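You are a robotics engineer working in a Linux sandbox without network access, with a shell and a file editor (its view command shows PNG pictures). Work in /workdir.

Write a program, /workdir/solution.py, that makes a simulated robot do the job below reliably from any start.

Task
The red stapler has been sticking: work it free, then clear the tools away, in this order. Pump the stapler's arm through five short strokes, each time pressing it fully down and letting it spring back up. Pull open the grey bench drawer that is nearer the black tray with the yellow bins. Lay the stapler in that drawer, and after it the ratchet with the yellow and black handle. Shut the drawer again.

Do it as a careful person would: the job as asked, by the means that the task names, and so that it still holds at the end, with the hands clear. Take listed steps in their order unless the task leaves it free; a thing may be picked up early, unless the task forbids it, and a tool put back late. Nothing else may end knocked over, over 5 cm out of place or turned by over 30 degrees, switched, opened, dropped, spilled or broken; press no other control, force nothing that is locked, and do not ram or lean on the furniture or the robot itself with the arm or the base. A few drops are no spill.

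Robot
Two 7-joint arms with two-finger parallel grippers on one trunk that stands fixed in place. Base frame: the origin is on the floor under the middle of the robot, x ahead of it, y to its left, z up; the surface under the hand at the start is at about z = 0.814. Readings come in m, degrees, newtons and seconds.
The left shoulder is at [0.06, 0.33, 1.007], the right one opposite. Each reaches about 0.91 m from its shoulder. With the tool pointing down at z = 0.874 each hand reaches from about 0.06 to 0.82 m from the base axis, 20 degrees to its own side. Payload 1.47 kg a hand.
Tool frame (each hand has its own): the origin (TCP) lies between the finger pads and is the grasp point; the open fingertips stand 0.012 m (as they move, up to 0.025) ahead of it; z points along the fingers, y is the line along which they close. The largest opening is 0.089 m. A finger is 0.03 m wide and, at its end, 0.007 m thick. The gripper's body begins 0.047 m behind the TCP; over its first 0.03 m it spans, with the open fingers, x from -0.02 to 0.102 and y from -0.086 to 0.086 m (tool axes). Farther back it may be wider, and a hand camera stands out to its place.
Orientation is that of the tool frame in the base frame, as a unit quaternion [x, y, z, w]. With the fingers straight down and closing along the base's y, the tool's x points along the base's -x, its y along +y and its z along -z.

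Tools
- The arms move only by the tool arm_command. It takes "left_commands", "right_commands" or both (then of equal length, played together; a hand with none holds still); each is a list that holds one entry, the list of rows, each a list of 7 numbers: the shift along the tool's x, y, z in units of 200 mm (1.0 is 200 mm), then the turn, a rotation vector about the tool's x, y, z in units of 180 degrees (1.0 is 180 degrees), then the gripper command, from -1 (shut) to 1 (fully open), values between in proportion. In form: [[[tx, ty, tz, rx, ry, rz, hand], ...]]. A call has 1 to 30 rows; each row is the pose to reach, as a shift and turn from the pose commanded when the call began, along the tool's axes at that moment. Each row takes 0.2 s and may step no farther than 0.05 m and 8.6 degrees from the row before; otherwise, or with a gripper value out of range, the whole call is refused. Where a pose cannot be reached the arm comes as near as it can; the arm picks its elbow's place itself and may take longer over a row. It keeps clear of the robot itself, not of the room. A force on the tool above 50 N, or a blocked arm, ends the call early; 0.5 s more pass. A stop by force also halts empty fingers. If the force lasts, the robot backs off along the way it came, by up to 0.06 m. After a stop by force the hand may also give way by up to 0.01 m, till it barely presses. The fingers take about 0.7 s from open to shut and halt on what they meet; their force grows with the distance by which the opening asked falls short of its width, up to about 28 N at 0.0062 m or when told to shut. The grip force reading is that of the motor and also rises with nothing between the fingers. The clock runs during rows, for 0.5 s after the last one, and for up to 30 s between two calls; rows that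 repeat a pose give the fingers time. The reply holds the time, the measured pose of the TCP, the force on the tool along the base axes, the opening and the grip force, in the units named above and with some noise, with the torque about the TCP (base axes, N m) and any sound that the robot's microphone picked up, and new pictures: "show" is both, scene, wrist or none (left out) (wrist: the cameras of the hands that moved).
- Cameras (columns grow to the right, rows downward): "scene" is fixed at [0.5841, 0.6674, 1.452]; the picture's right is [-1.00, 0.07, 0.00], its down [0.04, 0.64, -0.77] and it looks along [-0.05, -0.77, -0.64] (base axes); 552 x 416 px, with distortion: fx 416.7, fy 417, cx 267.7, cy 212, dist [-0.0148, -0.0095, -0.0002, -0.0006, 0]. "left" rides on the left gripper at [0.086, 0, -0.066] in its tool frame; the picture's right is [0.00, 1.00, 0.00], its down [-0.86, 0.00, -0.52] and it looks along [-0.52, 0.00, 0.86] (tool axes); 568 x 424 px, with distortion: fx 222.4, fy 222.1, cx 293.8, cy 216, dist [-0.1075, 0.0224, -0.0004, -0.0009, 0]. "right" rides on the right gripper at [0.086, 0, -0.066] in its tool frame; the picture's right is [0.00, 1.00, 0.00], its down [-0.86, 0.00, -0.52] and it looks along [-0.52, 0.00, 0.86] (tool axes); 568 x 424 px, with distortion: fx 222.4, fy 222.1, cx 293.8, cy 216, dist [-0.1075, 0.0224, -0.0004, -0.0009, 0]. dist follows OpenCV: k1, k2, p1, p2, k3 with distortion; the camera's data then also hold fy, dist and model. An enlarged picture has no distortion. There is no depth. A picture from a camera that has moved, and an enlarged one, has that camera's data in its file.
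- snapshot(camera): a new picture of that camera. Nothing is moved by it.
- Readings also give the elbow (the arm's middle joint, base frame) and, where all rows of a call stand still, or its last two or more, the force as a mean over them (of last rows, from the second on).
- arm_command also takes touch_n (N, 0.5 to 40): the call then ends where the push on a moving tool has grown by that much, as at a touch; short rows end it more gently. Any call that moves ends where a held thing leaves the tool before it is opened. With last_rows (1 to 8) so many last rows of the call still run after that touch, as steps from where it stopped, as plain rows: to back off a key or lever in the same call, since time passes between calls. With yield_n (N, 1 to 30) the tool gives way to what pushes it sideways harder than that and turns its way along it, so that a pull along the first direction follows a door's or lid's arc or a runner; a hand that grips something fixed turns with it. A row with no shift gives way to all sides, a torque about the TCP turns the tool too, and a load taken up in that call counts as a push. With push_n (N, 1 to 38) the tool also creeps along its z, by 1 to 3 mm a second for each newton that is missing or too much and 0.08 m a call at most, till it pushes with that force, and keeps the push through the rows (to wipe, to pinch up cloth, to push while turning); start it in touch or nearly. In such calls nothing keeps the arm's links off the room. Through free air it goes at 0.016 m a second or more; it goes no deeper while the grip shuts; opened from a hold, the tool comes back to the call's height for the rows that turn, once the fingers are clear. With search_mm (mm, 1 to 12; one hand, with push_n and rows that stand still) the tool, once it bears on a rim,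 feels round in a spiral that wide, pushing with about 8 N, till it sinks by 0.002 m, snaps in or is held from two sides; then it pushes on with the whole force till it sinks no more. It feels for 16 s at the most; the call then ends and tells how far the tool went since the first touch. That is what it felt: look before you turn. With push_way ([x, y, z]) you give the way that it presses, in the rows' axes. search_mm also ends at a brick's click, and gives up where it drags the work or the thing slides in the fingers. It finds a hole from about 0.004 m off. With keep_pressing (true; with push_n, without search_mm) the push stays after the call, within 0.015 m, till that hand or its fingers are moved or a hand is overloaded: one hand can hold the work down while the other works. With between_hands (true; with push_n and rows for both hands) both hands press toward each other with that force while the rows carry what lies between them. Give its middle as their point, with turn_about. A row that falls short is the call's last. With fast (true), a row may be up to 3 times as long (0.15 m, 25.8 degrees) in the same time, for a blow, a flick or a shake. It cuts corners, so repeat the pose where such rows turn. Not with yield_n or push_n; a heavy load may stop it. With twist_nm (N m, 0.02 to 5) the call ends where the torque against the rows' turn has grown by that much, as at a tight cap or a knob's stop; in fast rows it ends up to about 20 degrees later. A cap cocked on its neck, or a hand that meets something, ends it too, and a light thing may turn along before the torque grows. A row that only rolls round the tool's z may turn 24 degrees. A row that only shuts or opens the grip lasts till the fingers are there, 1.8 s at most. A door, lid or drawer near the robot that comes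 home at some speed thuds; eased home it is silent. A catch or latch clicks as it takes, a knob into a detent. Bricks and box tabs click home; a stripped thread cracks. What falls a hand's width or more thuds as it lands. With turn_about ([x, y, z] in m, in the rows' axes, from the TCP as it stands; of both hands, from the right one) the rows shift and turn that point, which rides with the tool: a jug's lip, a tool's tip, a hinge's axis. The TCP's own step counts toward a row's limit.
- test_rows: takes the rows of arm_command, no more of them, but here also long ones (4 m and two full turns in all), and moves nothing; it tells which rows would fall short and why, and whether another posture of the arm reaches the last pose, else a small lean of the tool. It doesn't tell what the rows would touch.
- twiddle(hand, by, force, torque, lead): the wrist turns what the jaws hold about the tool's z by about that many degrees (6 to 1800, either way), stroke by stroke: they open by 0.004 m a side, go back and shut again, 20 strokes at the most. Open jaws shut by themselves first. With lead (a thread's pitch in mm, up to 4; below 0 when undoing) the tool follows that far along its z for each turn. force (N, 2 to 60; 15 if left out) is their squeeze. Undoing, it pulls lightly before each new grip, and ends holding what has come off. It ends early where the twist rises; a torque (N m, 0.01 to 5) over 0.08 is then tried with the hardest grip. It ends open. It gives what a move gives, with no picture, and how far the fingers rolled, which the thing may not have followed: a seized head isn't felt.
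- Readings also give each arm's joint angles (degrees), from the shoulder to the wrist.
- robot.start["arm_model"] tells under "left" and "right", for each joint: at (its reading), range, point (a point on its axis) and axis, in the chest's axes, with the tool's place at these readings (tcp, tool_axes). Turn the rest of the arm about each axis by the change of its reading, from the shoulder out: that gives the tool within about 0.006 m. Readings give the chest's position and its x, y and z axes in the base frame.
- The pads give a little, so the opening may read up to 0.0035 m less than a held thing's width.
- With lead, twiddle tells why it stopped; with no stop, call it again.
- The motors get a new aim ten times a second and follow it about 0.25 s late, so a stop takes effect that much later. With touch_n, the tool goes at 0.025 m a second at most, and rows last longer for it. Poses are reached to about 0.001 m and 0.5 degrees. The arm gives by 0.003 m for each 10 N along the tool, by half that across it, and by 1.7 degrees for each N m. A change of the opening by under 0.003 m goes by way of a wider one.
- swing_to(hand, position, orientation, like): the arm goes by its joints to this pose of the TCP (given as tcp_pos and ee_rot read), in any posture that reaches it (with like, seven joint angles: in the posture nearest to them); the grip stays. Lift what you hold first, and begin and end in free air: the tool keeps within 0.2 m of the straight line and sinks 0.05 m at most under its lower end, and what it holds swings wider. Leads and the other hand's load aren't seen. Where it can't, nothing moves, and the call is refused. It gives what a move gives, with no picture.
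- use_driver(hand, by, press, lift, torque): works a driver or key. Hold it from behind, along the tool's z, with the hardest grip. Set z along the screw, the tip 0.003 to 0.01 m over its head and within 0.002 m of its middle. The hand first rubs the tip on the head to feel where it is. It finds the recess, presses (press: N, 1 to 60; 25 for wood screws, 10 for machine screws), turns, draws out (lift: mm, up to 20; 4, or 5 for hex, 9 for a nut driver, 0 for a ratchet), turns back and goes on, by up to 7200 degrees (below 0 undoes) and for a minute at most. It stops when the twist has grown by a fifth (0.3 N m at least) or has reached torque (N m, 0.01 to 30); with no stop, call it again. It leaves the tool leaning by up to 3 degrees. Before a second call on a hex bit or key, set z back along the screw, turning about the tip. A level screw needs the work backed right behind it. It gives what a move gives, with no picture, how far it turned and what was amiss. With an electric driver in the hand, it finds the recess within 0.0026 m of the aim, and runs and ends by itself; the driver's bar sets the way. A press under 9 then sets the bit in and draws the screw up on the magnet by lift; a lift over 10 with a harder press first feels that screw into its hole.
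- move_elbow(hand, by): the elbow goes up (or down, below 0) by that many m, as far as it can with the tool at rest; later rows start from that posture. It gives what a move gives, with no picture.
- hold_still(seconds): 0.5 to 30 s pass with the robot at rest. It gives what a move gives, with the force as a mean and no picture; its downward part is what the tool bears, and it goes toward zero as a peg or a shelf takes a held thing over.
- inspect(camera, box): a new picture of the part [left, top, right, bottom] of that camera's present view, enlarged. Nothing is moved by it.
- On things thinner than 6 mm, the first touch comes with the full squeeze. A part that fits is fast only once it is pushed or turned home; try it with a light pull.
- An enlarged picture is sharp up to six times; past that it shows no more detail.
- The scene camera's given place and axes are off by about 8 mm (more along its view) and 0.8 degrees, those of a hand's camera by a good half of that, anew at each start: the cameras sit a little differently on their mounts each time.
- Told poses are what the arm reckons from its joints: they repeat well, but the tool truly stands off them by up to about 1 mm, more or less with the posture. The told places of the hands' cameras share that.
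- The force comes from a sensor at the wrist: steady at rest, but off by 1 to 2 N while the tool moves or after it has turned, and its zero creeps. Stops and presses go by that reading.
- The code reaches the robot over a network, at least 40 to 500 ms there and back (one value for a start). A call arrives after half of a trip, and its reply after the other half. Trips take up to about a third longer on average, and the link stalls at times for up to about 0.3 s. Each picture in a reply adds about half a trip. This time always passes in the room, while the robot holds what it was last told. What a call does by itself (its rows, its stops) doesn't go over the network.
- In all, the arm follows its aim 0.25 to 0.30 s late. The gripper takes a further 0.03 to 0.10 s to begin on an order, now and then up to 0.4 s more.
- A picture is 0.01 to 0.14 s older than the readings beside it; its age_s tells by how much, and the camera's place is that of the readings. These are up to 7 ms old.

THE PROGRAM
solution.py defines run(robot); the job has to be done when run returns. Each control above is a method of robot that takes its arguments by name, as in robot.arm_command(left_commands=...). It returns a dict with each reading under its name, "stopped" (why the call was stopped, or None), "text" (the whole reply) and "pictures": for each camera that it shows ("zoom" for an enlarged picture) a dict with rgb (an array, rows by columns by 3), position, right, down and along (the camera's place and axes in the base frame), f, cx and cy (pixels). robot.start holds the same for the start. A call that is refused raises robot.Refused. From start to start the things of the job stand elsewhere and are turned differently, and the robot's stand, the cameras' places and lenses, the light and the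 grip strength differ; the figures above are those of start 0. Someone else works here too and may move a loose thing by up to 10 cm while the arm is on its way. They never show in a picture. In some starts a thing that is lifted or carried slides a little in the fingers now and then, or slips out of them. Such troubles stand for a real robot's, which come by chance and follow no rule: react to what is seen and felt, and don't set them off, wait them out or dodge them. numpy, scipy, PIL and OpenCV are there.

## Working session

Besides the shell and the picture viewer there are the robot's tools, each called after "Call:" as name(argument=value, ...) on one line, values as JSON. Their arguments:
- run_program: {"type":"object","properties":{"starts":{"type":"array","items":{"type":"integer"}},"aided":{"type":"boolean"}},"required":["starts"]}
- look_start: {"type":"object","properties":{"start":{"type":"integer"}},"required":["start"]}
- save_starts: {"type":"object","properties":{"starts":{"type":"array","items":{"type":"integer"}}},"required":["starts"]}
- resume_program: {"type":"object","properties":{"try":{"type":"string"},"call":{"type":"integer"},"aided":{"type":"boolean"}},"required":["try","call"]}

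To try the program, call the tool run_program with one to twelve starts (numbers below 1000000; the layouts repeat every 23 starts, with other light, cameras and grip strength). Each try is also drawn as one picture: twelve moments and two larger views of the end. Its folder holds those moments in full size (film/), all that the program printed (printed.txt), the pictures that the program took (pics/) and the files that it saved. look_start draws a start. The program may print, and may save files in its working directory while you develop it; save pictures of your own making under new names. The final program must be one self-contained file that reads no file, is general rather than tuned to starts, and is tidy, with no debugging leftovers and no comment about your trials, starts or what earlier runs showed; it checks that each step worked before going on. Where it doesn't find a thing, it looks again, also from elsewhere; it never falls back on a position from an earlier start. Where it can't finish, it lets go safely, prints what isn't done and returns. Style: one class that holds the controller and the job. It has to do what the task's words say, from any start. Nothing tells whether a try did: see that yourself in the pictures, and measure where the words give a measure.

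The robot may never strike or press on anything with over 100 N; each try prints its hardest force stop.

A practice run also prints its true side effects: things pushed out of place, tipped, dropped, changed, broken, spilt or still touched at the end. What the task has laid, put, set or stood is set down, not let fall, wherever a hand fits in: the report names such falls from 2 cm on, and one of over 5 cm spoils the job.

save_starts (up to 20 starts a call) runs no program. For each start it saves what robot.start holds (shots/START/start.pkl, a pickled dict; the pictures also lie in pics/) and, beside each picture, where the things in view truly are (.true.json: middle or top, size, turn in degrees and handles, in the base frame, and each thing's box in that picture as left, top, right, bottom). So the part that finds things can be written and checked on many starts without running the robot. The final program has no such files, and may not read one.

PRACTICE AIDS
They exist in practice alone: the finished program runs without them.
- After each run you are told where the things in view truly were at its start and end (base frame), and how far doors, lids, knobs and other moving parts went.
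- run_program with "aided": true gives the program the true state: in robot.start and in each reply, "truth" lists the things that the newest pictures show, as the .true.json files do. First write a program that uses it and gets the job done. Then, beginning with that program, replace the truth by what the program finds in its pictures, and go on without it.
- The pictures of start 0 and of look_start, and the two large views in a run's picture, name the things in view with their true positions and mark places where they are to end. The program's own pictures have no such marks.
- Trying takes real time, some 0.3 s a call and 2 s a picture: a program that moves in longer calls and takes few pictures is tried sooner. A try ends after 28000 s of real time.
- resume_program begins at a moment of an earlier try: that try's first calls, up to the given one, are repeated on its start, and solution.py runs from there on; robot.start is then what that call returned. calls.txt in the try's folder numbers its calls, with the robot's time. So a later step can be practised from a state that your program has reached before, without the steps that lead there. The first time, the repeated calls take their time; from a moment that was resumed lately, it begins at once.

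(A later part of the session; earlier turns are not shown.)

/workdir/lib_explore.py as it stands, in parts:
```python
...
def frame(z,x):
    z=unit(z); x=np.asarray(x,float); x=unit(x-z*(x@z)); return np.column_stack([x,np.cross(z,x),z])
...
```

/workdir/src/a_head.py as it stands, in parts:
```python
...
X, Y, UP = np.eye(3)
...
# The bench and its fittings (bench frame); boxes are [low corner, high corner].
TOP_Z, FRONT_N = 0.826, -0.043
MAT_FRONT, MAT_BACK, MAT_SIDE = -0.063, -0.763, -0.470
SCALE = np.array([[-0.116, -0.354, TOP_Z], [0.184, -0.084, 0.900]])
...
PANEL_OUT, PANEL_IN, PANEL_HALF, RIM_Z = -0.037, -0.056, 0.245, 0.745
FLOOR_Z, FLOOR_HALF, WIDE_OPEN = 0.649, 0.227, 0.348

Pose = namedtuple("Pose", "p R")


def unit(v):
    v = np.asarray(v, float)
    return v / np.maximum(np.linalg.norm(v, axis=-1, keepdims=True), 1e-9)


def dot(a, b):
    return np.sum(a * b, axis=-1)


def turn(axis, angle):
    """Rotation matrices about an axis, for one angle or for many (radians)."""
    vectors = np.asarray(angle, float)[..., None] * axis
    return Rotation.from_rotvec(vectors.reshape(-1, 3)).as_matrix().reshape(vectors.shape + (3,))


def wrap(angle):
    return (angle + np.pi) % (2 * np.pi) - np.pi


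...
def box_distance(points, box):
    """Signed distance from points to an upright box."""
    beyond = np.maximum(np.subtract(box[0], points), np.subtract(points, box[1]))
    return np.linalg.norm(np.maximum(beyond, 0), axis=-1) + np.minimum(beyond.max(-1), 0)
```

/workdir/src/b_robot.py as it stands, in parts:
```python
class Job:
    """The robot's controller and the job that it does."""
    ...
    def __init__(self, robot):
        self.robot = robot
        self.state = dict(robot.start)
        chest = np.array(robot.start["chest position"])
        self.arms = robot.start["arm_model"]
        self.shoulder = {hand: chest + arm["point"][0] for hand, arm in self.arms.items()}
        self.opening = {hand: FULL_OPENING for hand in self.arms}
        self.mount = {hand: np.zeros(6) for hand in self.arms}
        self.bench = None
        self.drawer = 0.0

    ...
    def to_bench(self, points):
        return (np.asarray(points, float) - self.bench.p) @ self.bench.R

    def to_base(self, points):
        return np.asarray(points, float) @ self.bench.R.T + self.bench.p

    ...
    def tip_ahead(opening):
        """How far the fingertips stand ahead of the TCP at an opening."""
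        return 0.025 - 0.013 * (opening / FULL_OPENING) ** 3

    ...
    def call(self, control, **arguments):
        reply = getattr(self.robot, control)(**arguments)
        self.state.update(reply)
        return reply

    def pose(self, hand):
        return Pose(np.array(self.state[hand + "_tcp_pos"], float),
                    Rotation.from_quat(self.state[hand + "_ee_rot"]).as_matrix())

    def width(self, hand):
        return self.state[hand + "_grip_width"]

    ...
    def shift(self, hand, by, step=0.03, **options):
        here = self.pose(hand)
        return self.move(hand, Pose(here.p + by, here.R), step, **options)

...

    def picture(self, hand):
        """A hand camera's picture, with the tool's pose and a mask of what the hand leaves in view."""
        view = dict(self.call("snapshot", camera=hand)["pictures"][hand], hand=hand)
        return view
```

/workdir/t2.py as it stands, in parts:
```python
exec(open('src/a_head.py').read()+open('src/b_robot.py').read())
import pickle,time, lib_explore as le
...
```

View /workdir/pics/a.png

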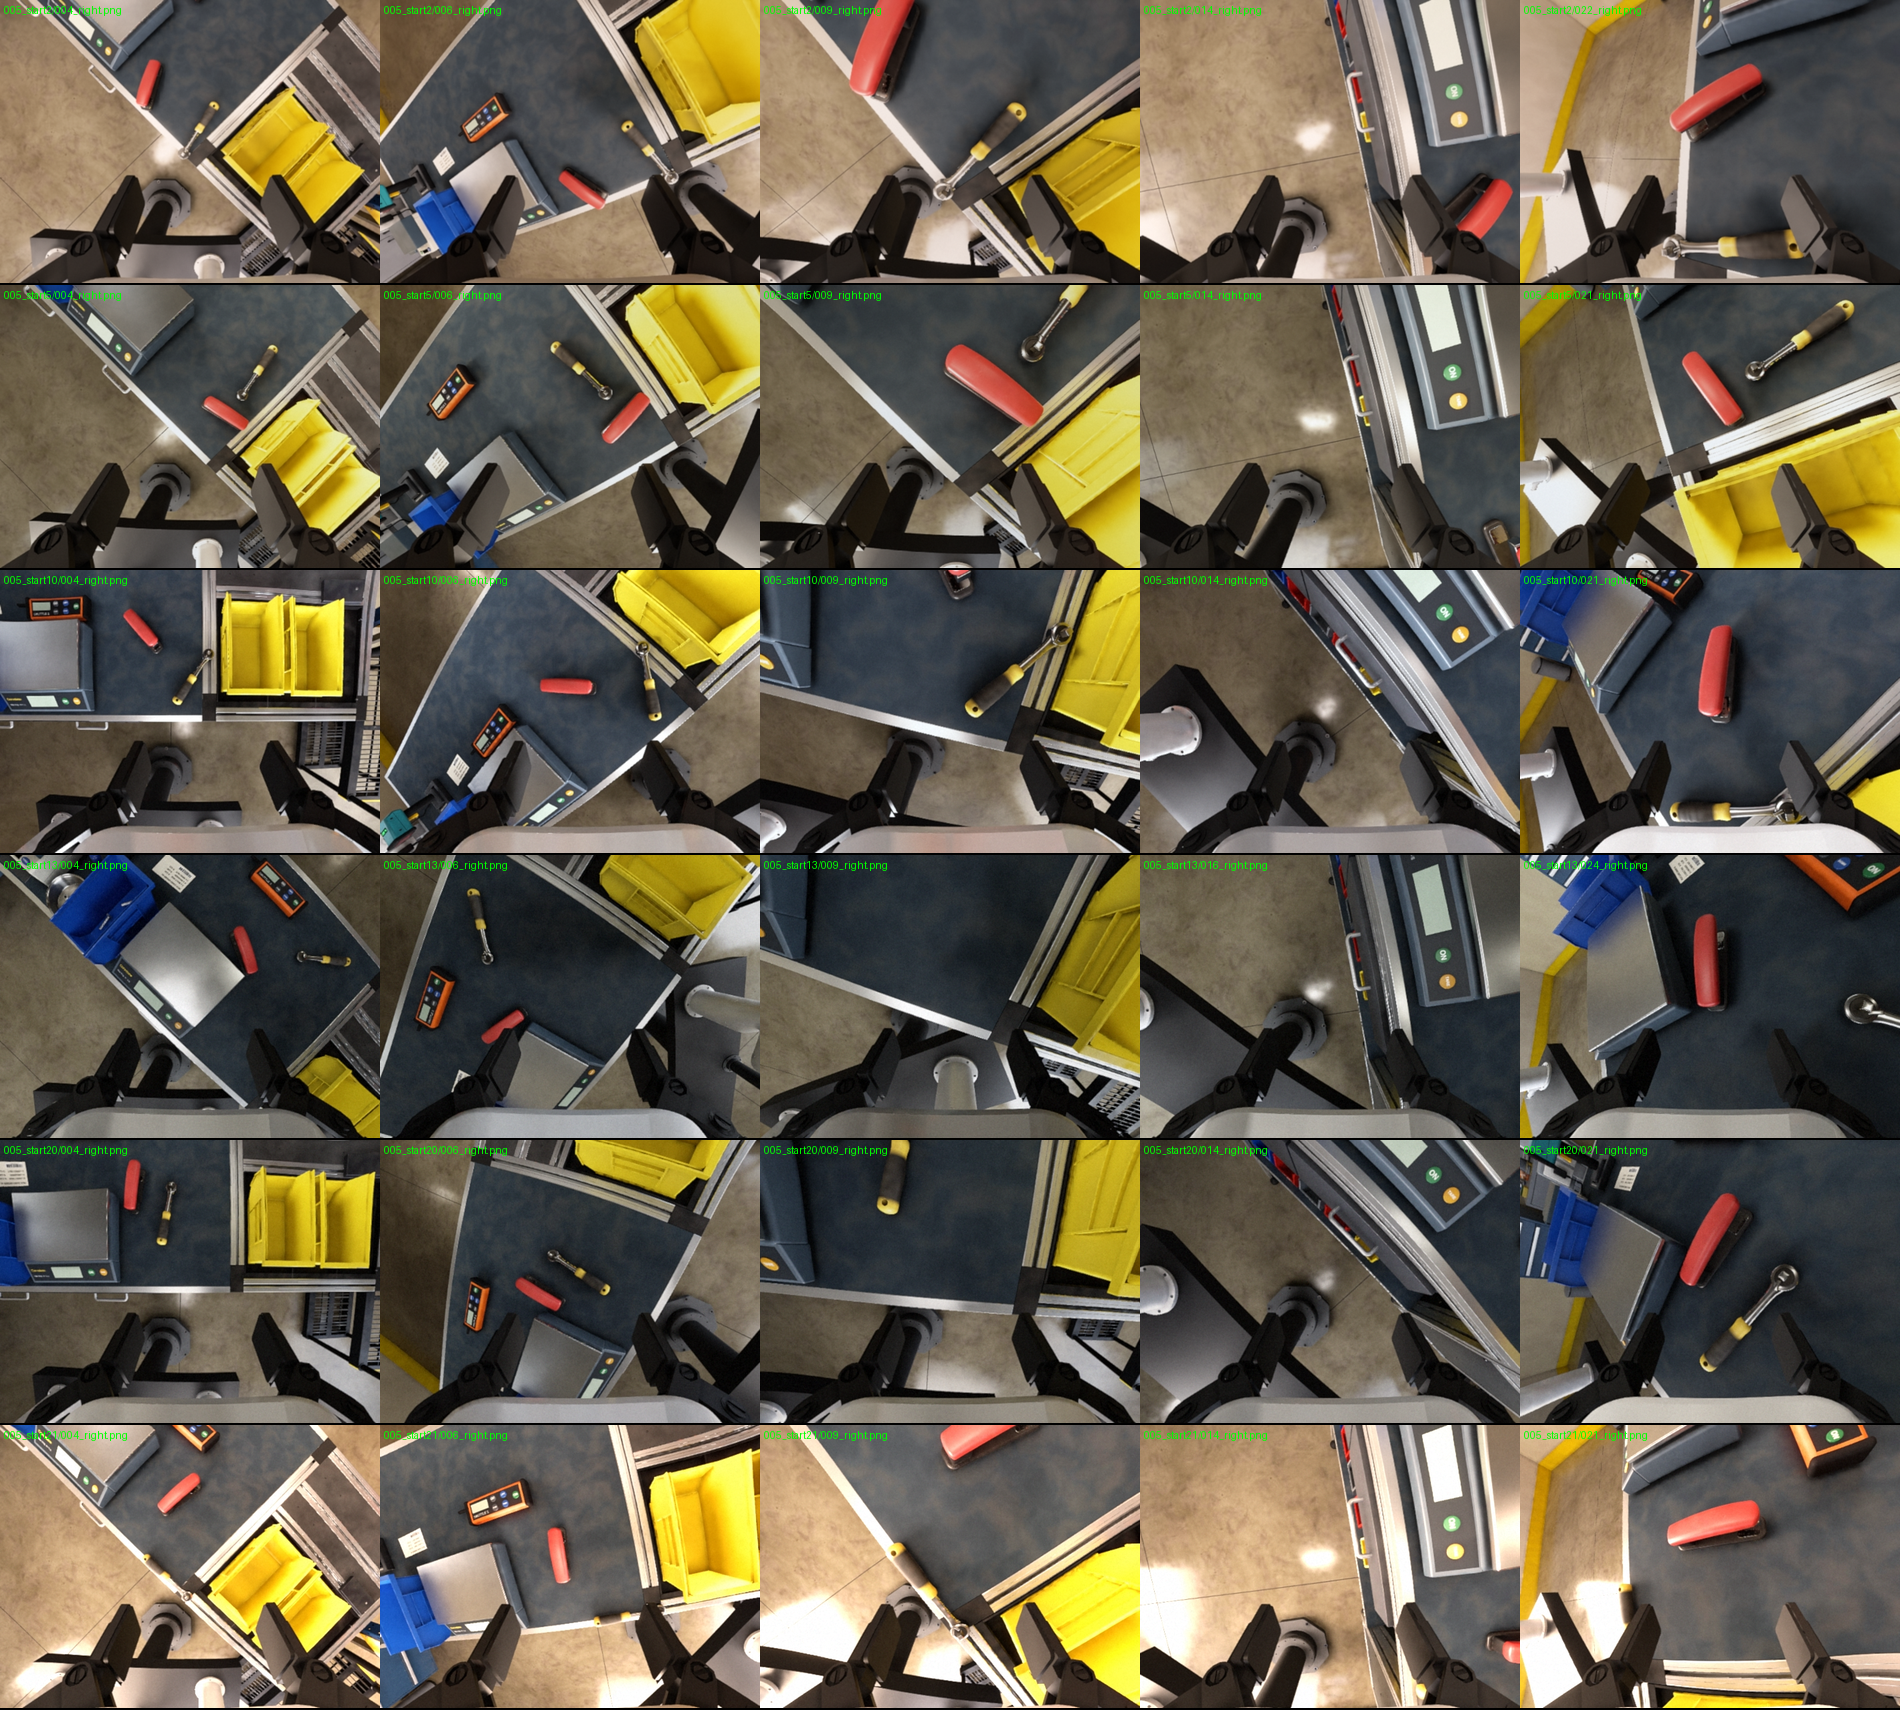

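```bash
cd /workdir; python3 - <<'E'
s=open('src/b_robot.py').read()
i=s.index('    def picture(self, hand):')
s=s[:i]+'''    def picture(self, hand):
        """A hand camera's picture, with the ray of each pixel and a mask of what the hand leaves in view."""
        view = dict(self.call("snapshot", camera=hand)["pictures"][hand], hand=hand)
        rows, columns = np.indices(view["rgb"].shape[:2])
        pixels = np.stack([columns, rows], axis=-1).astype(np.float32)
        lens = np.array([[view["f"], 0, view["cx"]], [0, view.get("fy", view["f"]), view["cy"]], [0, 0, 1]])
        flat = cv2.undistortPoints(pixels.reshape(-1, 1, 2), lens, np.array(view.get("dist", np.zeros(5)), float))
        view["rays"] = np.dstack([flat.reshape(pixels.shape), np.ones(rows.shape)])

        camera, tool = self.camera(view), self.pose(hand)
        origin, rays = (camera.p - tool.p) @ tool.R, view["rays"] @ (camera.R.T @ tool.R)
        half, tip = self.width(hand) / 2, self.tip_ahead(self.width(hand))
        view["free"] = np.ones(rows.shape, bool)
        for x in np.linspace(-0.017, 0.017, 5):
            cut = origin + rays * ((x - origin[0]) / np.minimum(rays[..., :1], -1e-6))
            beside, back = np.abs(cut[..., 1]) - half, tip - cut[..., 2]
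            finger = (back > -0.003) & (beside > -0.002) & ((beside < 0.017) | (back > 0.03))
            view["free"] &= ~finger & (cut[..., 2] > -0.03)
        return view

    def camera(self, view):
        """Where the camera stood for a picture, corrected by what is known of its mount."""
        axes = np.column_stack([view["right"], view["down"], view["along"]])
        error = self.mount[view["hand"]]
        return Pose(view["position"] + axes @ error[:3], axes @ turn(error[3:], 1.0))

    def project(self, view, points):
        """The pixels (column, row) at which base-frame points show."""
        camera = self.camera(view)
        local = (points - camera.p) @ camera.R
        x, y = np.moveaxis(np.clip(local[..., :2] / np.maximum(local[..., 2:], 1e-3), -4, 4), -1, 0)
        k1, k2, p1, p2, k3 = view.get("dist", np.zeros(5))
        r2 = np.minimum(x * x + y * y, 4.0)
        radial = 1 + r2 * (k1 + r2 * (k2 + r2 * k3))
        x, y = x * radial + 2 * p1 * x * y + p2 * (r2 + 2 * x * x), y * radial + p1 * (r2 + 2 * y * y) + 2 * p2 * x * y
        return np.stack([view["f"] * x + view["cx"], view.get("fy", view["f"]) * y + view["cy"]], axis=-1)

    def on_level(self, view, rays, height):
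        """Where camera rays meet a level plane, in the bench frame."""
        camera = self.camera(view)
        rays = rays @ camera.R.T
        return self.to_bench(camera.p + rays * (height - camera.p[2]) / np.minimum(rays[..., 2:], -1e-3))

    @staticmethod
    def sample(image, pixels):
        """An image's values at a 2-D array of pixels; zero outside of it."""
        return cv2.remap(image.astype(np.float32), pixels.astype(np.float32), None, cv2.INTER_LINEAR)

    @staticmethod
    def brightness(view):
        return np.log(view["rgb"].mean(axis=2) + 8.0)

    @staticmethod
    def yellow(view):
        r, g, b = np.moveaxis(cv2.GaussianBlur(view["rgb"].astype(np.float32), (0, 0), 0.7), -1, 0)
        return (g - b > 0.26 * g + 6) & (g - b > 1.3 * (r - g)) & (g < 1.15 * r)

'''
open('src/b_robot.py','w').write(s)
E
cat > src/c_bench.py <<'E'
    # ------------------------------------------------------------------ finding the bench

    def spot_bench(self, view):
        """The best match (score, frame) for the mat's corner: two bright rails, the yellow bins behind one."""
        cell = 0.005
        grid = np.stack(np.meshgrid(*[np.arange(-170, 171) * cell] * 2, [0.0], indexing="ij"), axis=-1)[:, :, 0]
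        middle = np.array([*view["position"][:2], TOP_Z])
        layers = np.dstack([self.brightness(view), self.yellow(view), view["free"]])
        from_above = self.sample(layers, self.project(view, middle + grid))

        def mean_over(layer, us, ns):
            """For each place of the mat's corner, the mean of a layer over a rectangle of the bench."""
            size = [max(1, round((high - low) / cell)) for low, high in (us, ns)]
            offset = np.round([(MAT_SIDE - np.mean(us)) / cell, (MAT_FRONT - np.mean(ns)) / cell])
            return ndimage.shift(ndimage.uniform_filter(layer, size, mode="constant"), offset, order=0)

        best = 0.0, None
        for angle in np.radians(np.arange(0, 180, 1.5)):
            axes = turn(UP, angle)
            light, yellow, seen = np.moveaxis(self.sample(from_above, (grid @ axes.T)[..., 1::-1] / cell + 170), -1, 0)
            seen = ndimage.minimum_filter(seen, 3) > 0.99
            rise_u, rise_n = [np.clip(4 * slope, -1, 1) * seen for slope in np.gradient(light)]
            front = mean_over(rise_n, (MAT_SIDE, 0.05), (MAT_FRONT, MAT_FRONT))
            side = mean_over(-rise_u, (MAT_SIDE, MAT_SIDE), (-0.60, -0.14))
            back = mean_over(-rise_n, (MAT_SIDE, 0.05), (MAT_BACK, MAT_BACK))
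            rough = mean_over(np.hypot(rise_u, rise_n), (MAT_SIDE + 0.01, -0.15), (-0.60, MAT_FRONT - 0.01))
            bins = mean_over(yellow * seen, (-0.85, -0.55), (-0.40, -0.14))
            score = (front + side + np.minimum(front, side) + 0.5 * back - 3 * rough) * np.minimum(4 * bins, 1)
            peak = np.unravel_index(score.argmax(), score.shape)
            if score[peak] > best[0]:
                best = score[peak], Pose(middle + axes @ (grid[peak] - [MAT_SIDE, MAT_FRONT, TOP_Z]), axes)
        return best

    def mat_edges(self, view, reach):
        """Rays to the mat's edges, sought this far from where they should be: (rays, outward, distance) each."""
        light = np.dstack([view["rgb"].mean(axis=2), view["free"]])
        across = np.linspace(-reach, reach, 61)
        edges = []
        for outward, level, along, span in [(Y, MAT_FRONT, X, (-0.46, 0.20)), (-Y, -MAT_BACK, X, (-0.46, 0.20)),
                                            (-X, -MAT_SIDE, Y, (-0.68, -0.145))]:
            line = outward * level + TOP_Z * UP + np.arange(*span, 0.01)[:, None] * along
            pixels = self.project(view, self.to_base(line[:, None] + across[:, None] * outward))
            profile, seen = np.moveaxis(self.sample(light, pixels), -1, 0)
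            dark = np.median(profile[:, :10], axis=1, keepdims=True)
            bright = profile.max(axis=1, keepdims=True)
            step = np.argmax(profile > (dark + bright) / 2, axis=1)
            good = (seen.min(1) > 0.99) & (bright[:, 0] > 1.35 * dark[:, 0] + 10) & (step > 8) & (step < 54)
            rays = self.sample(view["rays"], pixels)[np.arange(len(step)), step]
            edges.append((rays[good], outward, level))
        return edges

    def place_bench(self, x, y, angle):
        self.bench = Pose(np.array([x, y, 0.0]), turn(UP, angle))

    def fit_bench(self, views):
        """Fit the bench frame and the camera's mount to the mat's edges; gives the count of points that agree."""
        hand = views[0]["hand"]
        spread = np.r_[[0.004] * 3, np.radians([0.5] * 3), 0.4]

        def misfits(guess, edges):
            self.place_bench(*guess[:3])
            self.mount[hand] = guess[3:9] * spread[:6]
            parts = []
            for view, rays, outward, level in edges:
                points = self.on_level(view, rays, TOP_Z)
                sight = self.to_base(points) - view["position"]
                pixel = dot(sight, sight) / -sight[:, 2] / view["f"] / np.linalg.norm(rays, axis=1)
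                parts.append(((points @ outward - level) / pixel - guess[9] * spread[6]) / 0.4)
            return np.concatenate(parts + [np.repeat(guess[3:] / 2, 16)])

        guess = np.r_[self.bench.p[:2], np.arctan2(self.bench.R[1, 0], self.bench.R[0, 0]),
                      self.mount[hand] / spread[:6], 0.0]
        for reach in (0.022, 0.008):
            edges = [(view, *edge) for view in views for edge in self.mat_edges(view, reach)]
            guess = least_squares(misfits, guess, loss="cauchy", f_scale=150 * reach, args=(edges,),
                                  x_scale=np.r_[0.004, 0.004, 0.01, np.ones(7)]).x
            agreeing = np.abs(misfits(guess, edges)[:-16 * 7]) < 2
        return agreeing.sum()

E
cat > off.py <<'E'
import pickle,glob,time,sys,json
exec(''.join(open(f).read() for f in sorted(glob.glob('/workdir/src/[a-y]_*.py'))))
np.set_printoptions(precision=4,suppress=True,linewidth=200)
class Rb:
    start=pickle.load(open('/workdir/shots/0/start.pkl','rb'))
    class Refused(Exception): pass
    def snapshot(s,camera): return s.rep
def mkview(j,d):
    v=d['pic']; h=v.get('hand','right')
    j.robot.rep={'pictures':{h:v},h+'_tcp_pos':d['pose'][0],h+'_ee_rot':Rotation.from_matrix(d['pose'][1]).as_quat(),h+'_grip_width':d['width']}
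    w=Job.picture(j,h); w['truth']=d.get('truth'); w['tag']=d.get('tag'); return w
def load(run):
    j=Job(Rb()); return j,[mkview(j,pickle.load(open(f,'rb'))) for f in sorted(glob.glob(run+'/v_*.pkl'))]
def truebench(T):
    d=T['right bench drawer']; n=unit(d['axis']); return Pose(np.array(d['handles'][0])*[1,1,0]-n*d['now'],np.column_stack([np.cross(n,UP),n,UP]))
def berr(b,t): return np.r_[1000*((b.p-t.p)@t.R)[:2],np.degrees(Rotation.from_matrix(b.R@t.R.T).as_rotvec()[2])].round(2)
def save(f,im): cv2.imwrite(f,np.ascontiguousarray(im[...,::-1]))
def grid(ims,c):
    ims=list(ims)+[ims[0]*0]*(-len(ims)%c); return np.vstack([np.hstack(ims[i:i+c]) for i in range(0,len(ims),c)])
E
cat > t3.py <<'E'
from off import *
for run in sorted(glob.glob('runs/005_*')):
    j,V=load(run); tb=truebench(V[0]['truth']); t=time.time()
    sc,j.bench=j.spot_bench(V[0]); t1=time.time()-t; e0=berr(j.bench,tb)
    c1=j.fit_bench(V[:1]); e1=berr(j.bench,tb)
    c=j.fit_bench(V[:4]); m=j.mount['right']; print(run,'%.2f %.1fs'%(sc,t1),e0,c1,e1,c,berr(j.bench,tb),(m[:3]*1000).round(1),np.degrees(m[3:]).round(2))
    c=j.fit_bench(V[4:]); m=j.mount['right']; print(' '*70,c,berr(j.bench,tb),(m[:3]*1000).round(1),np.degrees(m[3:]).round(2))
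E
python3 t3.py
```

```text
runs/005_start10 2.06 2.2s [-6.9 -8.5 -0. ] 101 [-10.04 -10.53  -0.02] 308 [-1.49 -5.44 -0.03] [-7.9  2.3 -2.6] [-0.3  -0.07 -0.01]
                                                                       223 [-2.59 -8.77 -0.3 ] [-6.4  2.4 -3. ] [-0.05 -0.02  0.21]
runs/005_start13 0.04 2.4s [ 485.15 -313.61   -1.5 ] 21 [ 479.79 -315.63   -2.14] 26 [ 476.21 -317.92   -2.08] [ 1.5 -0.1 -0.5] [-0.03  0.32 -0.  ]
                                                                       29 [ 469.14 -316.4    -0.61] [ 0.1  0.2 -1.1] [ 0.02 -0.03  0.05]
runs/005_start2 2.37 2.3s [-2.65 -4.99  0.  ] 117 [-4.52 -7.11  0.03] 364 [-1.14 -2.96 -0.16] [-6.4  3.2  3.3] [0.67 0.21 0.26]
                                                                       296 [-0.2  -5.33  0.03] [-7.3  0.8  5.5] [0.49 0.72 0.12]
runs/005_start20 2.12 2.3s [ 4.3 -7.8 -0. ] 106 [ 1.78 -8.7  -0.2 ] 391 [-0.71 -4.91 -0.2 ] [-2.   1.4 -5.7] [-0.25  0.3   0.  ]
                                                                       194 [ 0.09 -7.45 -0.19] [-0.8  0.2 -4.8] [-0.12  0.3   0.01]
runs/005_start21 2.49 2.0s [-8.05  0.28  1.5 ] 119 [-5.65 -1.88  0.54] 308 [-2.35 -5.49 -0.26] [-1.2 -0.5  2.8] [-0.11  0.04  0.76]
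                                                                       205 [-1.23 -8.33 -0.31] [-2.6 -1.1  2.6] [-0.21  0.47  0.76]
runs/005_start5 2.44 1.8s [-2.38 -4.84  0.  ] 128 [ 2.12 -0.42 -0.  ] 373 [-1.2  -5.73 -0.26] [5.2 0.7 8.2] [ 0.04 -0.34  0.21]
                                                                       302 [-0.89 -6.82 -0.02] [ 6.  -3.3  9.8] [-0.36 -0.19 -0.03]
```

```bash
cd /workdir; sed -i 's/\* np.minimum(4 \* bins, 1)/* (0.6 + np.minimum(2 * bins, 0.4))/' src/c_bench.py; cat > t4.py <<'E'
from off import *
R=[]
for run in sorted(glob.glob('runs/005_*')):
    j,V=load(run); tb=truebench(V[0]['truth']); j.bench=tb; j.fit_bench(V); j.fit_bench(V)
    E=[(v,k,*e) for v in V for k,e in enumerate(j.mat_edges(v,0.008))]; j.bench=tb; R.append((j,E))
    for v in V: v.pop('rays'); v.pop('free')
sp=np.r_[[0.004]*3,np.radians([0.5]*3),0.4]
def f(g,det=False):
    out=[];ks=[]
    for i,(j,E) in enumerate(R):
        m=g[6+7*i:13+7*i]; j.mount['right']=m[:6]*sp[:6]
        for v,k,rays,o,l in E:
            P=j.on_level(v,rays,TOP_Z+g[3+k]*1e-3); s=j.to_base(P)-v['position']; px=dot(s,s)/-s[:,2]/v['f']/np.linalg.norm(rays,axis=1)
            out.append(((P@o-l-g[k]*1e-3)/px-m[6]*sp[6])/0.4); ks.append(np.full(len(P),k))
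    if det: return np.concatenate(out),np.concatenate(ks)
    return np.concatenate(out+[g[6:]])
g=least_squares(f,np.zeros(6+7*len(R)),loss='soft_l1').x
g=least_squares(f,g,loss='cauchy').x
print(g[:6]); print((g[6:].reshape(-1,7)*sp*np.r_[[1000]*3,[57.3]*3,1]).round(2))
r,k=f(g,True); print([ (np.median(np.abs(r[k==i]))*0.4,(k==i).sum(),(np.abs(r[k==i])<2).mean()) for i in range(3)])
pickle.dump({run:R[i][0].mount['right'] for i,run in enumerate(sorted(glob.glob('runs/005_*')))},open('mounts.pkl','wb'))
E
python3 t4.py
```

```text
[-5.1372 -2.3645  1.5455 -0.5342 -0.0329 -2.4475]
[[-7.72  2.15 -0.88 -0.3  -0.14 -0.07 -0.07]
 [ 3.07  1.48 -8.54  0.7  -0.09 -0.05  0.35]
 [-4.18  1.94  5.7   0.55  0.14  0.15 -0.07]
 [-1.26  0.49 -2.55 -0.28  0.35 -0.14 -0.2 ]
 [-2.26 -2.44  5.19 -0.34  0.17  0.49 -0.1 ]
 [ 5.15 -0.82 11.5  -0.16 -0.23 -0.07 -0.39]]
[(np.float64(0.13878062598294383), np.int64(1805), np.float64(0.9534626038781163)), (np.float64(0.16124580145957845), np.int64(486), np.float64(0.9794238683127572)), (np.float64(0.16356106833594078), np.int64(1411), np.float64(0.9688164422395464))]
```

```bash
cd /workdir; sed -i 's/TOP_Z, FRONT_N = 0.826, -0.043/TOP_Z, FRONT_N = 0.826, -0.047/; s/= -0.063, -0.763, -0.470/= -0.068, -0.761, -0.471/' src/a_head.py; sed -i 's/spread = np.r_\[\[0.004\] \* 3, np.radians(\[0.5\] \* 3), 0.4\]/spread = np.r_[[0.005] * 3, np.radians([0.4] * 3), 0.3]/' src/c_bench.py
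python3 t3.py | cut -c1-150 | awk 'NR%2==1'
cat > t5.py <<'E'
from off import *
M=pickle.load(open('mounts.pkl','rb'))
def red(view):
    r,g,b=np.moveaxis(cv2.GaussianBlur(view['rgb'].astype(np.float32),(0,0),0.7),-1,0)
    return (r-g>0.24*r+5)&(np.abs(g-b)<0.33*(r-g)+2)
G=np.stack(np.meshgrid(np.arange(-.09,.09,.001),np.arange(-.03,.0301,.001),np.arange(0,.07,.001),indexing='ij'),-1)
miss=np.zeros(G.shape[:3]); ims=[]; rat=[]
for run in sorted(glob.glob('runs/005_*')):
    j,V=load(run); j.mount['right']=M[run]
    for k,v in enumerate(V):
        T=v['truth']; ax=T['stapler arm']['axis']; a=unit(np.cross(ax,UP)); Rm=np.column_stack([a,np.cross(UP,a),UP]); c=np.r_[T['stapler']['centre'][:2],TOP_Z]
        m=red(v)
        if k in(1,7):
            im=v['rgb'].copy(); im[~v['free']]//=2; im[m]=(0,255,0); im[j.yellow(v)]=(255,0,255); ims.append(cv2.resize(im,None,fx=.55,fy=.55,interpolation=cv2.INTER_AREA))
        if k>=6:
            uv=j.project(v,G.reshape(180,-1,3)@Rm.T+c); miss+=(j.sample(~m&v['free'],uv)).reshape(miss.shape)
        if k==5:
            r=T['ratchet']; Rr=turn(UP,np.radians(r['yaw'])); g=np.stack(np.meshgrid(np.arange(-.11,.11,.0005),np.arange(-.025,.025,.0005),[0.013]),-1)[:,:,0]
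            im=j.sample(v['rgb'],j.project(v,g@Rr.T+np.r_[r['centre'][:2],TOP_Z])).astype(np.uint8); im[:6,::20]=255; im[:14,20::100]=255; im[10::20,:6]=255; rat.append(im)
ins=miss<2.5
for i in list(range(10,30,2))+list(range(30,150,15))+list(range(150,170,2)):
    s=ins[i]
    if s.any():
        y=G[i,:,0,1][s.any(1)]; z=G[i,0,:,2][s.any(0)]; zs=G[i,0,:,2][s[15]|s[45]]
        print('x %.3f y %.3f %.3f z %.3f %.3f'%(G[i,0,0,0],y.min(),y.max(),z.min(),z.max()),'at y=15:',(zs.min().round(3),zs.max().round(3)) if len(zs) else '')
A=grid(ims,4); B=grid(rat,3); W=max(A.shape[1],B.shape[1])
save('pics/a.png',np.vstack([np.pad(x,((0,0),(0,W-x.shape[1]),(0,0))) for x in (A,B)]))
E
python3 t5.py | sed 's/np.float64//g'
```

```text
runs/005_start10 2.08 2.0s [-5.9 -3.5 -0. ] 104 [-9.12 -5.54 -0.01] 378 [-0.45 -0.89 -0.01] [-6.5  2.2 -2. ] [-0.27 -0.23 -0.04]
runs/005_start13 0.76 2.2s [8.22 5.24 0.  ] 142 [ 4.31  3.14 -0.01] 446 [0.33 1.08 0.06] [ 2.7  1.1 -8.4] [ 0.58 -0.04 -0.14]
runs/005_start2 2.39 2.2s [-1.65  0.01  0.  ] 117 [-3.1   0.13  0.05] 368 [ 1.1   0.89 -0.1 ] [-6.1  2.3  4.8] [0.54 0.22 0.18]
runs/005_start20 2.13 1.9s [ 5.3 -2.8 -0. ] 106 [ 2.89 -4.02 -0.2 ] 391 [ 1.18 -0.67 -0.06] [-1.7  0.2 -3.8] [-0.36  0.35 -0.11]
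runs/005_start21 2.51 2.0s [-7.18  5.3   1.5 ] 120 [-4.34  4.33  0.57] 320 [-0.29 -1.63 -0.18] [-0.8 -1.5  3.9] [-0.28  0.03  0.68]
runs/005_start5 2.44 2.3s [-1.38  0.16  0.  ] 117 [ 0.27  1.9  -0.06] 377 [ 0.81 -1.64 -0.14] [ 5.7 -0.1 10.6] [-0.07 -0.32  0.08]
x -0.072 y -0.004 0.013 z 0.018 0.038 at y=15: 
x -0.070 y -0.015 0.015 z 0.010 0.041 at y=15: ((0.03), (0.037))
x -0.068 y -0.016 0.017 z 0.004 0.044 at y=15: ((0.025), (0.039))
x -0.066 y -0.017 0.017 z 0.002 0.046 at y=15: ((0.023), (0.041))
x -0.064 y -0.017 0.018 z 0.001 0.049 at y=15: ((0.023), (0.042))
x -0.062 y -0.017 0.018 z 0.000 0.051 at y=15: ((0.024), (0.043))
x -0.060 y -0.017 0.018 z 0.002 0.053 at y=15: ((0.023), (0.043))
x -0.045 y -0.018 0.019 z 0.001 0.062 at y=15: ((0.025), (0.048))
x -0.030 y -0.018 0.019 z 0.002 0.066 at y=15: ((0.025), (0.051))
x -0.015 y -0.019 0.020 z 0.005 0.069 at y=15: ((0.026), (0.054))
x 0.000 y -0.019 0.019 z 0.008 0.069 at y=15: ((0.029), (0.056))
x 0.015 y -0.019 0.019 z 0.010 0.069 at y=15: ((0.032), (0.058))
x 0.030 y -0.019 0.019 z 0.013 0.069 at y=15: ((0.037), (0.059))
x 0.045 y -0.018 0.018 z 0.008 0.069 at y=15: ((0.037), (0.058))
x 0.060 y -0.016 0.017 z 0.013 0.064 at y=15: ((0.043), (0.054))
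x 0.062 y -0.015 0.016 z 0.022 0.062 at y=15: ((0.044), (0.054))
x 0.064 y -0.013 0.015 z 0.025 0.060 at y=15: ((0.049), (0.051))
x 0.066 y -0.009 0.013 z 0.028 0.057 at y=15: 
x 0.068 y -0.006 0.008 z 0.034 0.054 at y=15: 
```

View /workdir/pics/a.png

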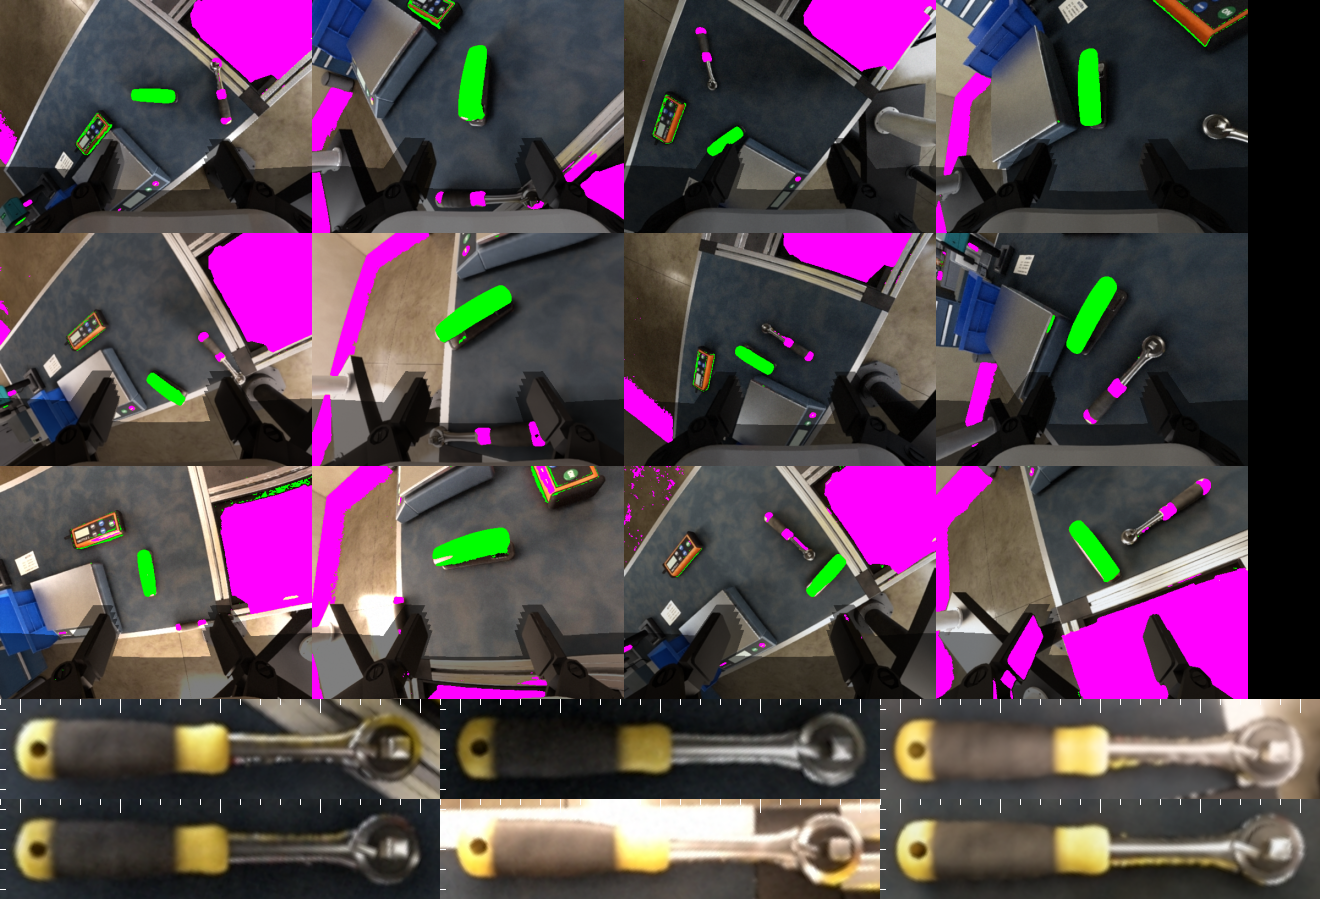

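```bash
cd /workdir; python3 - <<'E'
s=open('src/a_head.py').read()
s=s.replace('''Pose = namedtuple("Pose", "p R")
''','''Pose = namedtuple("Pose", "p R")

# A tool's own frame has x along it (to the stapler's nose, to the ratchet's head) and z up from
# what it lies on. Its coloured parts are given as cross-sections: x, half width, bottom, top.
Kind = namedtuple("Kind", "name colour parts roundness size grip_x grip_width grip_shifts")
STAPLER = Kind(
    "stapler", "red",
    [[(-0.071, 0.013, 0.026, 0.038), (-0.066, 0.017, 0.024, 0.042), (-0.030, 0.018, 0.026, 0.052),
      (0.005, 0.019, 0.030, 0.057), (0.040, 0.018, 0.036, 0.058), (0.060, 0.016, 0.040, 0.056),
      (0.067, 0.008, 0.042, 0.050)]],
    0.5, (0.150, 0.038, 0.058), 0.0, 0.038, (0.0, -0.012, 0.012, -0.025, 0.025, -0.04, 0.04))
RATCHET = Kind(
    "ratchet", "yellow",
    [[(-0.100, 0.005, 0.008, 0.016), (-0.095, 0.011, 0.003, 0.021), (-0.083, 0.014, 0.001, 0.023)],
     [(-0.021, 0.011, 0.003, 0.021), (0.000, 0.011, 0.003, 0.021), (0.003, 0.008, 0.005, 0.019)]],
    1.0, (0.200, 0.034, 0.032), -0.025, 0.026, (0.0, -0.012, 0.012, -0.025))

# Where a tool lies: its middle over the surface under it (bench frame), its heading, its roll about x.
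Place = namedtuple("Place", "p yaw roll")
''')
open('src/a_head.py','w').write(s)
s=open('src/b_robot.py').read()
s+='''    @staticmethod
    def red(view):
        r, g, b = np.moveaxis(cv2.GaussianBlur(view["rgb"].astype(np.float32), (0, 0), 0.7), -1, 0)
        return (r - g > 0.24 * r + 8) & (np.abs(g - b) < 0.33 * (r - g) + 2)

'''
open('src/b_robot.py','w').write(s)
E
cat > src/d_tools.py <<'E'
    # ------------------------------------------------------------------ finding the tools

    def blobs(self, view, colour):
        """The patches of a colour, as (rays to the outline, share of its hull that the patch fills)."""
        mask = getattr(self, colour)(view)
        vivid = np.ptp(cv2.GaussianBlur(view["rgb"].astype(np.float32), (0, 0), 0.7), axis=2) * mask
        mask &= vivid > 0.33 * ndimage.maximum_filter(vivid, 15)
        mask = cv2.morphologyEx(mask.astype(np.uint8), cv2.MORPH_OPEN, np.ones((3, 3), np.uint8))
        found = []
        for outline in cv2.findContours(mask, cv2.RETR_EXTERNAL, cv2.CHAIN_APPROX_NONE)[0]:
            if cv2.contourArea(outline) > 18:
                hull = cv2.convexHull(outline)
                inside = cv2.fillConvexPoly(np.zeros_like(mask), hull, 1) > 0
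                filled = mask[inside].sum() / (view["free"] | mask)[inside].sum()
                found.append((view["rays"][hull[:, 0, 1], hull[:, 0, 0]], filled))
        return found

    @staticmethod
    def surface(kind, part, roll):
        """Points on a coloured part of a tool that lies rolled by this angle."""
        angle = np.arange(16) * np.pi / 8
        c, s = [np.sign(wave) * np.abs(wave) ** kind.roundness for wave in (np.cos(angle), np.sin(angle))]
        points = np.vstack([np.column_stack([np.full(16, x), half * c, (low + high + (high - low) * s) / 2])
                            for x, half, low, high in part])
        _, width, height = kind.size
        middle = height / 2 if kind is STAPLER else 0.012
        return (points - middle * UP) @ turn(X, roll).T + (width / 2 if abs(np.sin(roll)) > 0.5 else middle) * UP

    def fit_outline(self, view, kind, outlines, start):
        """Lay a tool's coloured parts over their outlines in a picture; gives (misfit in m, place)."""
        camera = self.camera(view)
        ways = turn(UP, np.arange(24) * np.pi / 12)[:, :2, 0].T
        distance = np.linalg.norm(self.to_base(start.p) - camera.p)
        parts = []
        for part, rays in zip(kind.parts, outlines):
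            facing = Rotation.align_vectors([unit(rays).mean(axis=0)], [UP])[0].as_matrix()
            rays = rays @ facing
            parts.append((self.surface(kind, part, start.roll), camera.R @ facing,
                          (rays[:, :2] / rays[:, 2:] @ ways).max(axis=0)))
        free = view["free"].astype(np.float32)

        def misfits(guess):
            gaps = []
            for points, facing, extent in parts:
                points = self.to_base(points @ turn(UP, guess[2]).T + [*guess[:2], start.p[2]])
                local = (points - camera.p) @ facing
                spans = local[:, :2] / np.maximum(local[:, 2:], 1e-3) @ ways
                shown = self.sample(free, self.project(view, points[None]))[0] > 0.5
                least = spans[shown].max(axis=0) if shown.mean() > 0.3 else spans.max(axis=0)
                gaps.append(distance * (extent - np.clip(extent, least, spans.max(axis=0))))
            return np.concatenate(gaps)

        fit = least_squares(misfits, [*start.p[:2], start.yaw], loss="soft_l1", f_scale=0.001,
                            x_scale=[0.01, 0.01, 0.15], max_nfev=25)
        return np.abs(fit.fun).mean(), Place(np.r_[fit.x[:2], start.p[2]], wrap(fit.x[2]), start.roll)

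    def bears(self, point):
        """Whether the bench top, the scale or the open drawer has a surface at this bench point."""
        u, n, z = point
        if z == FLOOR_Z:
            return abs(u) < FLOOR_HALF and -0.14 < n < self.drawer + PANEL_IN and self.drawer > 0.1
        on_scale = box_distance(np.array([u, n]), SCALE[:, :2]) < 0
        return -0.53 < u < 0.3 and -0.78 < n < FRONT_N + 0.01 and on_scale == (z > TOP_Z)

    def recognise(self, view, kind, near=None):
        """Where a picture shows a tool to lie, or None. A place seen before is kept to where it fits."""
        blobs = [rays for rays, filled in self.blobs(view, kind.colour) if filled > 0.75]
        middles = [(part[0][0] + part[-1][0]) / 2 for part in kind.parts]
        longest = 0.14 if kind is STAPLER else 0.03
        found = []
        for height in (TOP_Z, FLOOR_Z, SCALE[1, 2]):
            patches = []
            for rays in blobs:
                flat = self.on_level(view, rays, height + np.mean(kind.parts[0], axis=0)[2:].mean())[:, :2]
                centre, sides, angle = cv2.minAreaRect(flat.astype(np.float32))
                if 0.55 * longest < max(sides) < longest + 0.035 and min(sides) > 0.008:
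                    patches.append((rays, np.array(centre), np.radians(angle + 90 * (sides[1] > sides[0]))))
            for group in itertools.permutations(patches, len(kind.parts)):
                outlines, centres, angles = zip(*group)
                if kind is STAPLER:
                    starts = itertools.product((angles[0], angles[0] + np.pi), (0.0, np.pi / 2, -np.pi / 2))
                else:
                    step = centres[1] - centres[0]
                    spaced = abs(np.linalg.norm(step) - np.ptp(middles)) < 0.014
                    starts = [(np.arctan2(step[1], step[0]), 0.0)] * int(spaced)
                for yaw, roll in starts:
                    start = Place(np.r_[centres[0], height] - middles[0] * turn(UP, yaw)[:, 0], yaw, roll)
                    if self.bears(start.p):
                        misfit, place = self.fit_outline(view, kind, outlines, start)
                        familiar = near is not None and roll == near.roll and abs(wrap(place.yaw - near.yaw)) < 0.3
                        found.append((misfit + 0.0003 * (roll != 0) - 0.0003 * familiar, place))
        misfit, place = min(found, key=lambda pair: pair[0], default=(np.inf, None))
        self.found = found
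        return place if misfit < 0.003 else None

E
cat > t6.py <<'E'
from off import *
import off
M=pickle.load(open('mounts.pkl','rb'))
def trueplace(j,T,kind):
    t=T[kind.name]; c=j.to_bench(np.r_[t['centre'][:2],TOP_Z])
    a=unit(np.cross(T['stapler arm']['axis'],UP)) if kind.name=='stapler' else turn(UP,np.radians(t['yaw']))[:,0]
    a=a@j.bench.R; return Place(c,np.arctan2(a[1],a[0]),0)
D={'stapler':[],'ratchet':[]}; ways=turn(UP,np.arange(24)*np.pi/12)[:,:2,0].T
for run in sorted(glob.glob('runs/005_*')):
    j,V=load(run); j.mount['right']=M[run]; j.bench=truebench(V[0]['truth'])
    for kind in (STAPLER,RATCHET):
        out=[]
        for v in V:
            p=j.recognise(v,kind); t=trueplace(j,v['truth'],kind)
            if p is None: out.append('-'); continue
            f=sorted(x[0]*1000 for x in j.found)+[9]
            out.append('%.0f,%.0f|%.1f/%.1f'%(1000*np.linalg.norm(p.p-t.p),np.degrees(wrap(p.yaw-t.yaw)),f[0],f[1]))
            cam=j.camera(v)
            for k,part in enumerate(kind.parts):
                P=j.to_base(j.surface(kind,part,0)@turn(UP,t.yaw).T+t.p)
                if j.sample(v['free'],j.project(v,P[None])).min()<1: continue
                c=unit((P.mean(0)-cam.p)@cam.R); rays=max((b[0] for b in j.blobs(v,kind.colour)),key=lambda r:unit(unit(r).min(0)+unit(r).max(0))@c)
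                fa=Rotation.align_vectors([c],[UP])[0].as_matrix(); r=rays@fa
                A=(j.bench.R@turn(UP,t.yaw)).T@cam.R@fa; b=(j.to_base(t.p)-cam.p)@cam.R@fa
                D[kind.name].append((k,A,b,(r[:,:2]/r[:,2:]@ways).max(0)))
        print(run[-7:],kind.name[:2],' '.join(out))
if len(sys.argv)>1:
  for kind in (STAPLER,RATCHET):
    for k,part in enumerate(kind.parts):
        p0=np.array(part)
        def f(g):
            S=Job.surface(kind,g.reshape(-1,4),0); o=[]
            for kk,A,b,e in D[kind.name]:
                if kk==k:
                    l=S@A+b; o.append(((l[:,:2]/l[:,2:]@ways).max(0)-e)*0.25)
            return np.concatenate(o+[0.7*(g-p0.ravel())])
        r=least_squares(f,p0.ravel(),loss='soft_l1',f_scale=0.001,x_scale=0.001); print(kind.name,np.abs(f(p0.ravel())).mean(),np.abs(r.fun).mean(),r.x.reshape(-1,4).round(4).tolist())
E
time python3 t6.py fit
```

```text
start10 st 0,0|0.7/4.1 0,0|1.1/2.0 - 2,-0|0.2/0.3 - - 1,0|1.1/1.2 1,-1|0.7/3.1 1,0|1.1/2.6
start10 ra 1,-0|1.1/2.5 1,0|1.2/2.9 - - - 1,-1|1.3/3.2 20,170|0.8/1.3 1,-3|2.2/4.3 -
start13 st 1,0|1.2/2.3 2,0|0.8/5.8 - 4,-0|1.0/1.8 - 6,-0|1.1/4.8 2,-0|1.5/1.6 3,-0|1.2/5.2 1,167|1.0/1.1
start13 ra 5,-1|2.2/2.5 2,-0|1.5/3.0 - - - 0,0|1.5/2.9 - - -
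_start2 st 1,0|0.7/2.1 2,0|0.7/1.1 1,-0|0.4/0.5 1,-0|1.2/2.0 1,-3|0.2/0.4 5,5|0.3/0.4 2,-179|0.6/0.7 1,-0|0.9/2.4 1,1|0.8/3.7
_start2 ra 2,-1|1.2/2.2 98,179|1.6/1.8 1,-1|1.1/2.5 3,-2|1.3/2.5 - 2,0|0.9/2.4 0,-1|2.0/3.2 1,-1|1.4/2.1 3,-1|1.6/2.8
start20 st 1,0|0.9/4.9 2,1|1.0/3.7 - 2,0|0.8/6.0 - 1,-0|0.5/1.4 0,0|1.3/2.9 1,1|1.1/1.3 1,1|1.2/4.1
start20 ra 1,-0|1.5/1.9 1,-0|1.3/2.4 2,-1|1.2/1.5 96,-180|2.1/2.4 - 1,0|1.4/3.0 1,0|1.6/3.2 1,0|1.7/3.5 1,-1|1.4/3.0
start21 st 1,0|1.8/3.5 2,-176|1.5/1.7 11,-171|0.2/0.3 1,-0|2.1/6.9 - - 1,0|1.5/1.6 2,1|1.1/2.3 1,-0|1.3/5.6
start21 ra 4,-0|2.7/3.7 4,-0|1.9/3.1 3,1|2.1/3.4 96,-180|2.6/2.6 - 4,0|2.7/4.1 - - -
_start5 st 3,178|1.0/1.1 1,0|1.3/1.4 2,-0|0.6/1.6 11,176|0.5/0.6 - 1,-1|0.5/1.2 1,-0|1.1/1.3 1,-0|1.1/5.0 2,-1|0.9/3.6
_start5 ra 3,-1|1.4/2.6 3,-1|1.2/3.0 - - - - - 2,-1|1.6/3.2 -
stapler 0.0010794318520014141 0.000696566873562178 [[-0.0719, 0.0116, 0.0277, 0.0389], [-0.067, 0.017, 0.0271, 0.0409], [-0.0302, 0.0172, 0.0266, 0.0525], [0.0049, 0.0193, 0.0352, 0.0569], [0.0398, 0.0176, 0.0389, 0.0585], [0.0614, 0.016, 0.0431, 0.0572], [0.0679, 0.0082, 0.0439, 0.0546]]
ratchet 0.0015767966750966007 0.0010135945255229065 [[-0.1002, 0.0069, 0.0077, 0.0171], [-0.0945, 0.0143, -0.0024, 0.0244], [-0.0835, 0.0136, 0.0106, 0.0217]]
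ratchet 0.0010240734931400502 0.0008773927659835825 [[-0.0209, 0.0103, 0.0067, 0.0213], [-0.0015, 0.0125, 0.0003, 0.0199], [0.0037, 0.0086, 0.0062, 0.0185]]
real	0m43.761s
user	1m10.356s
sys	0m0.598s
```

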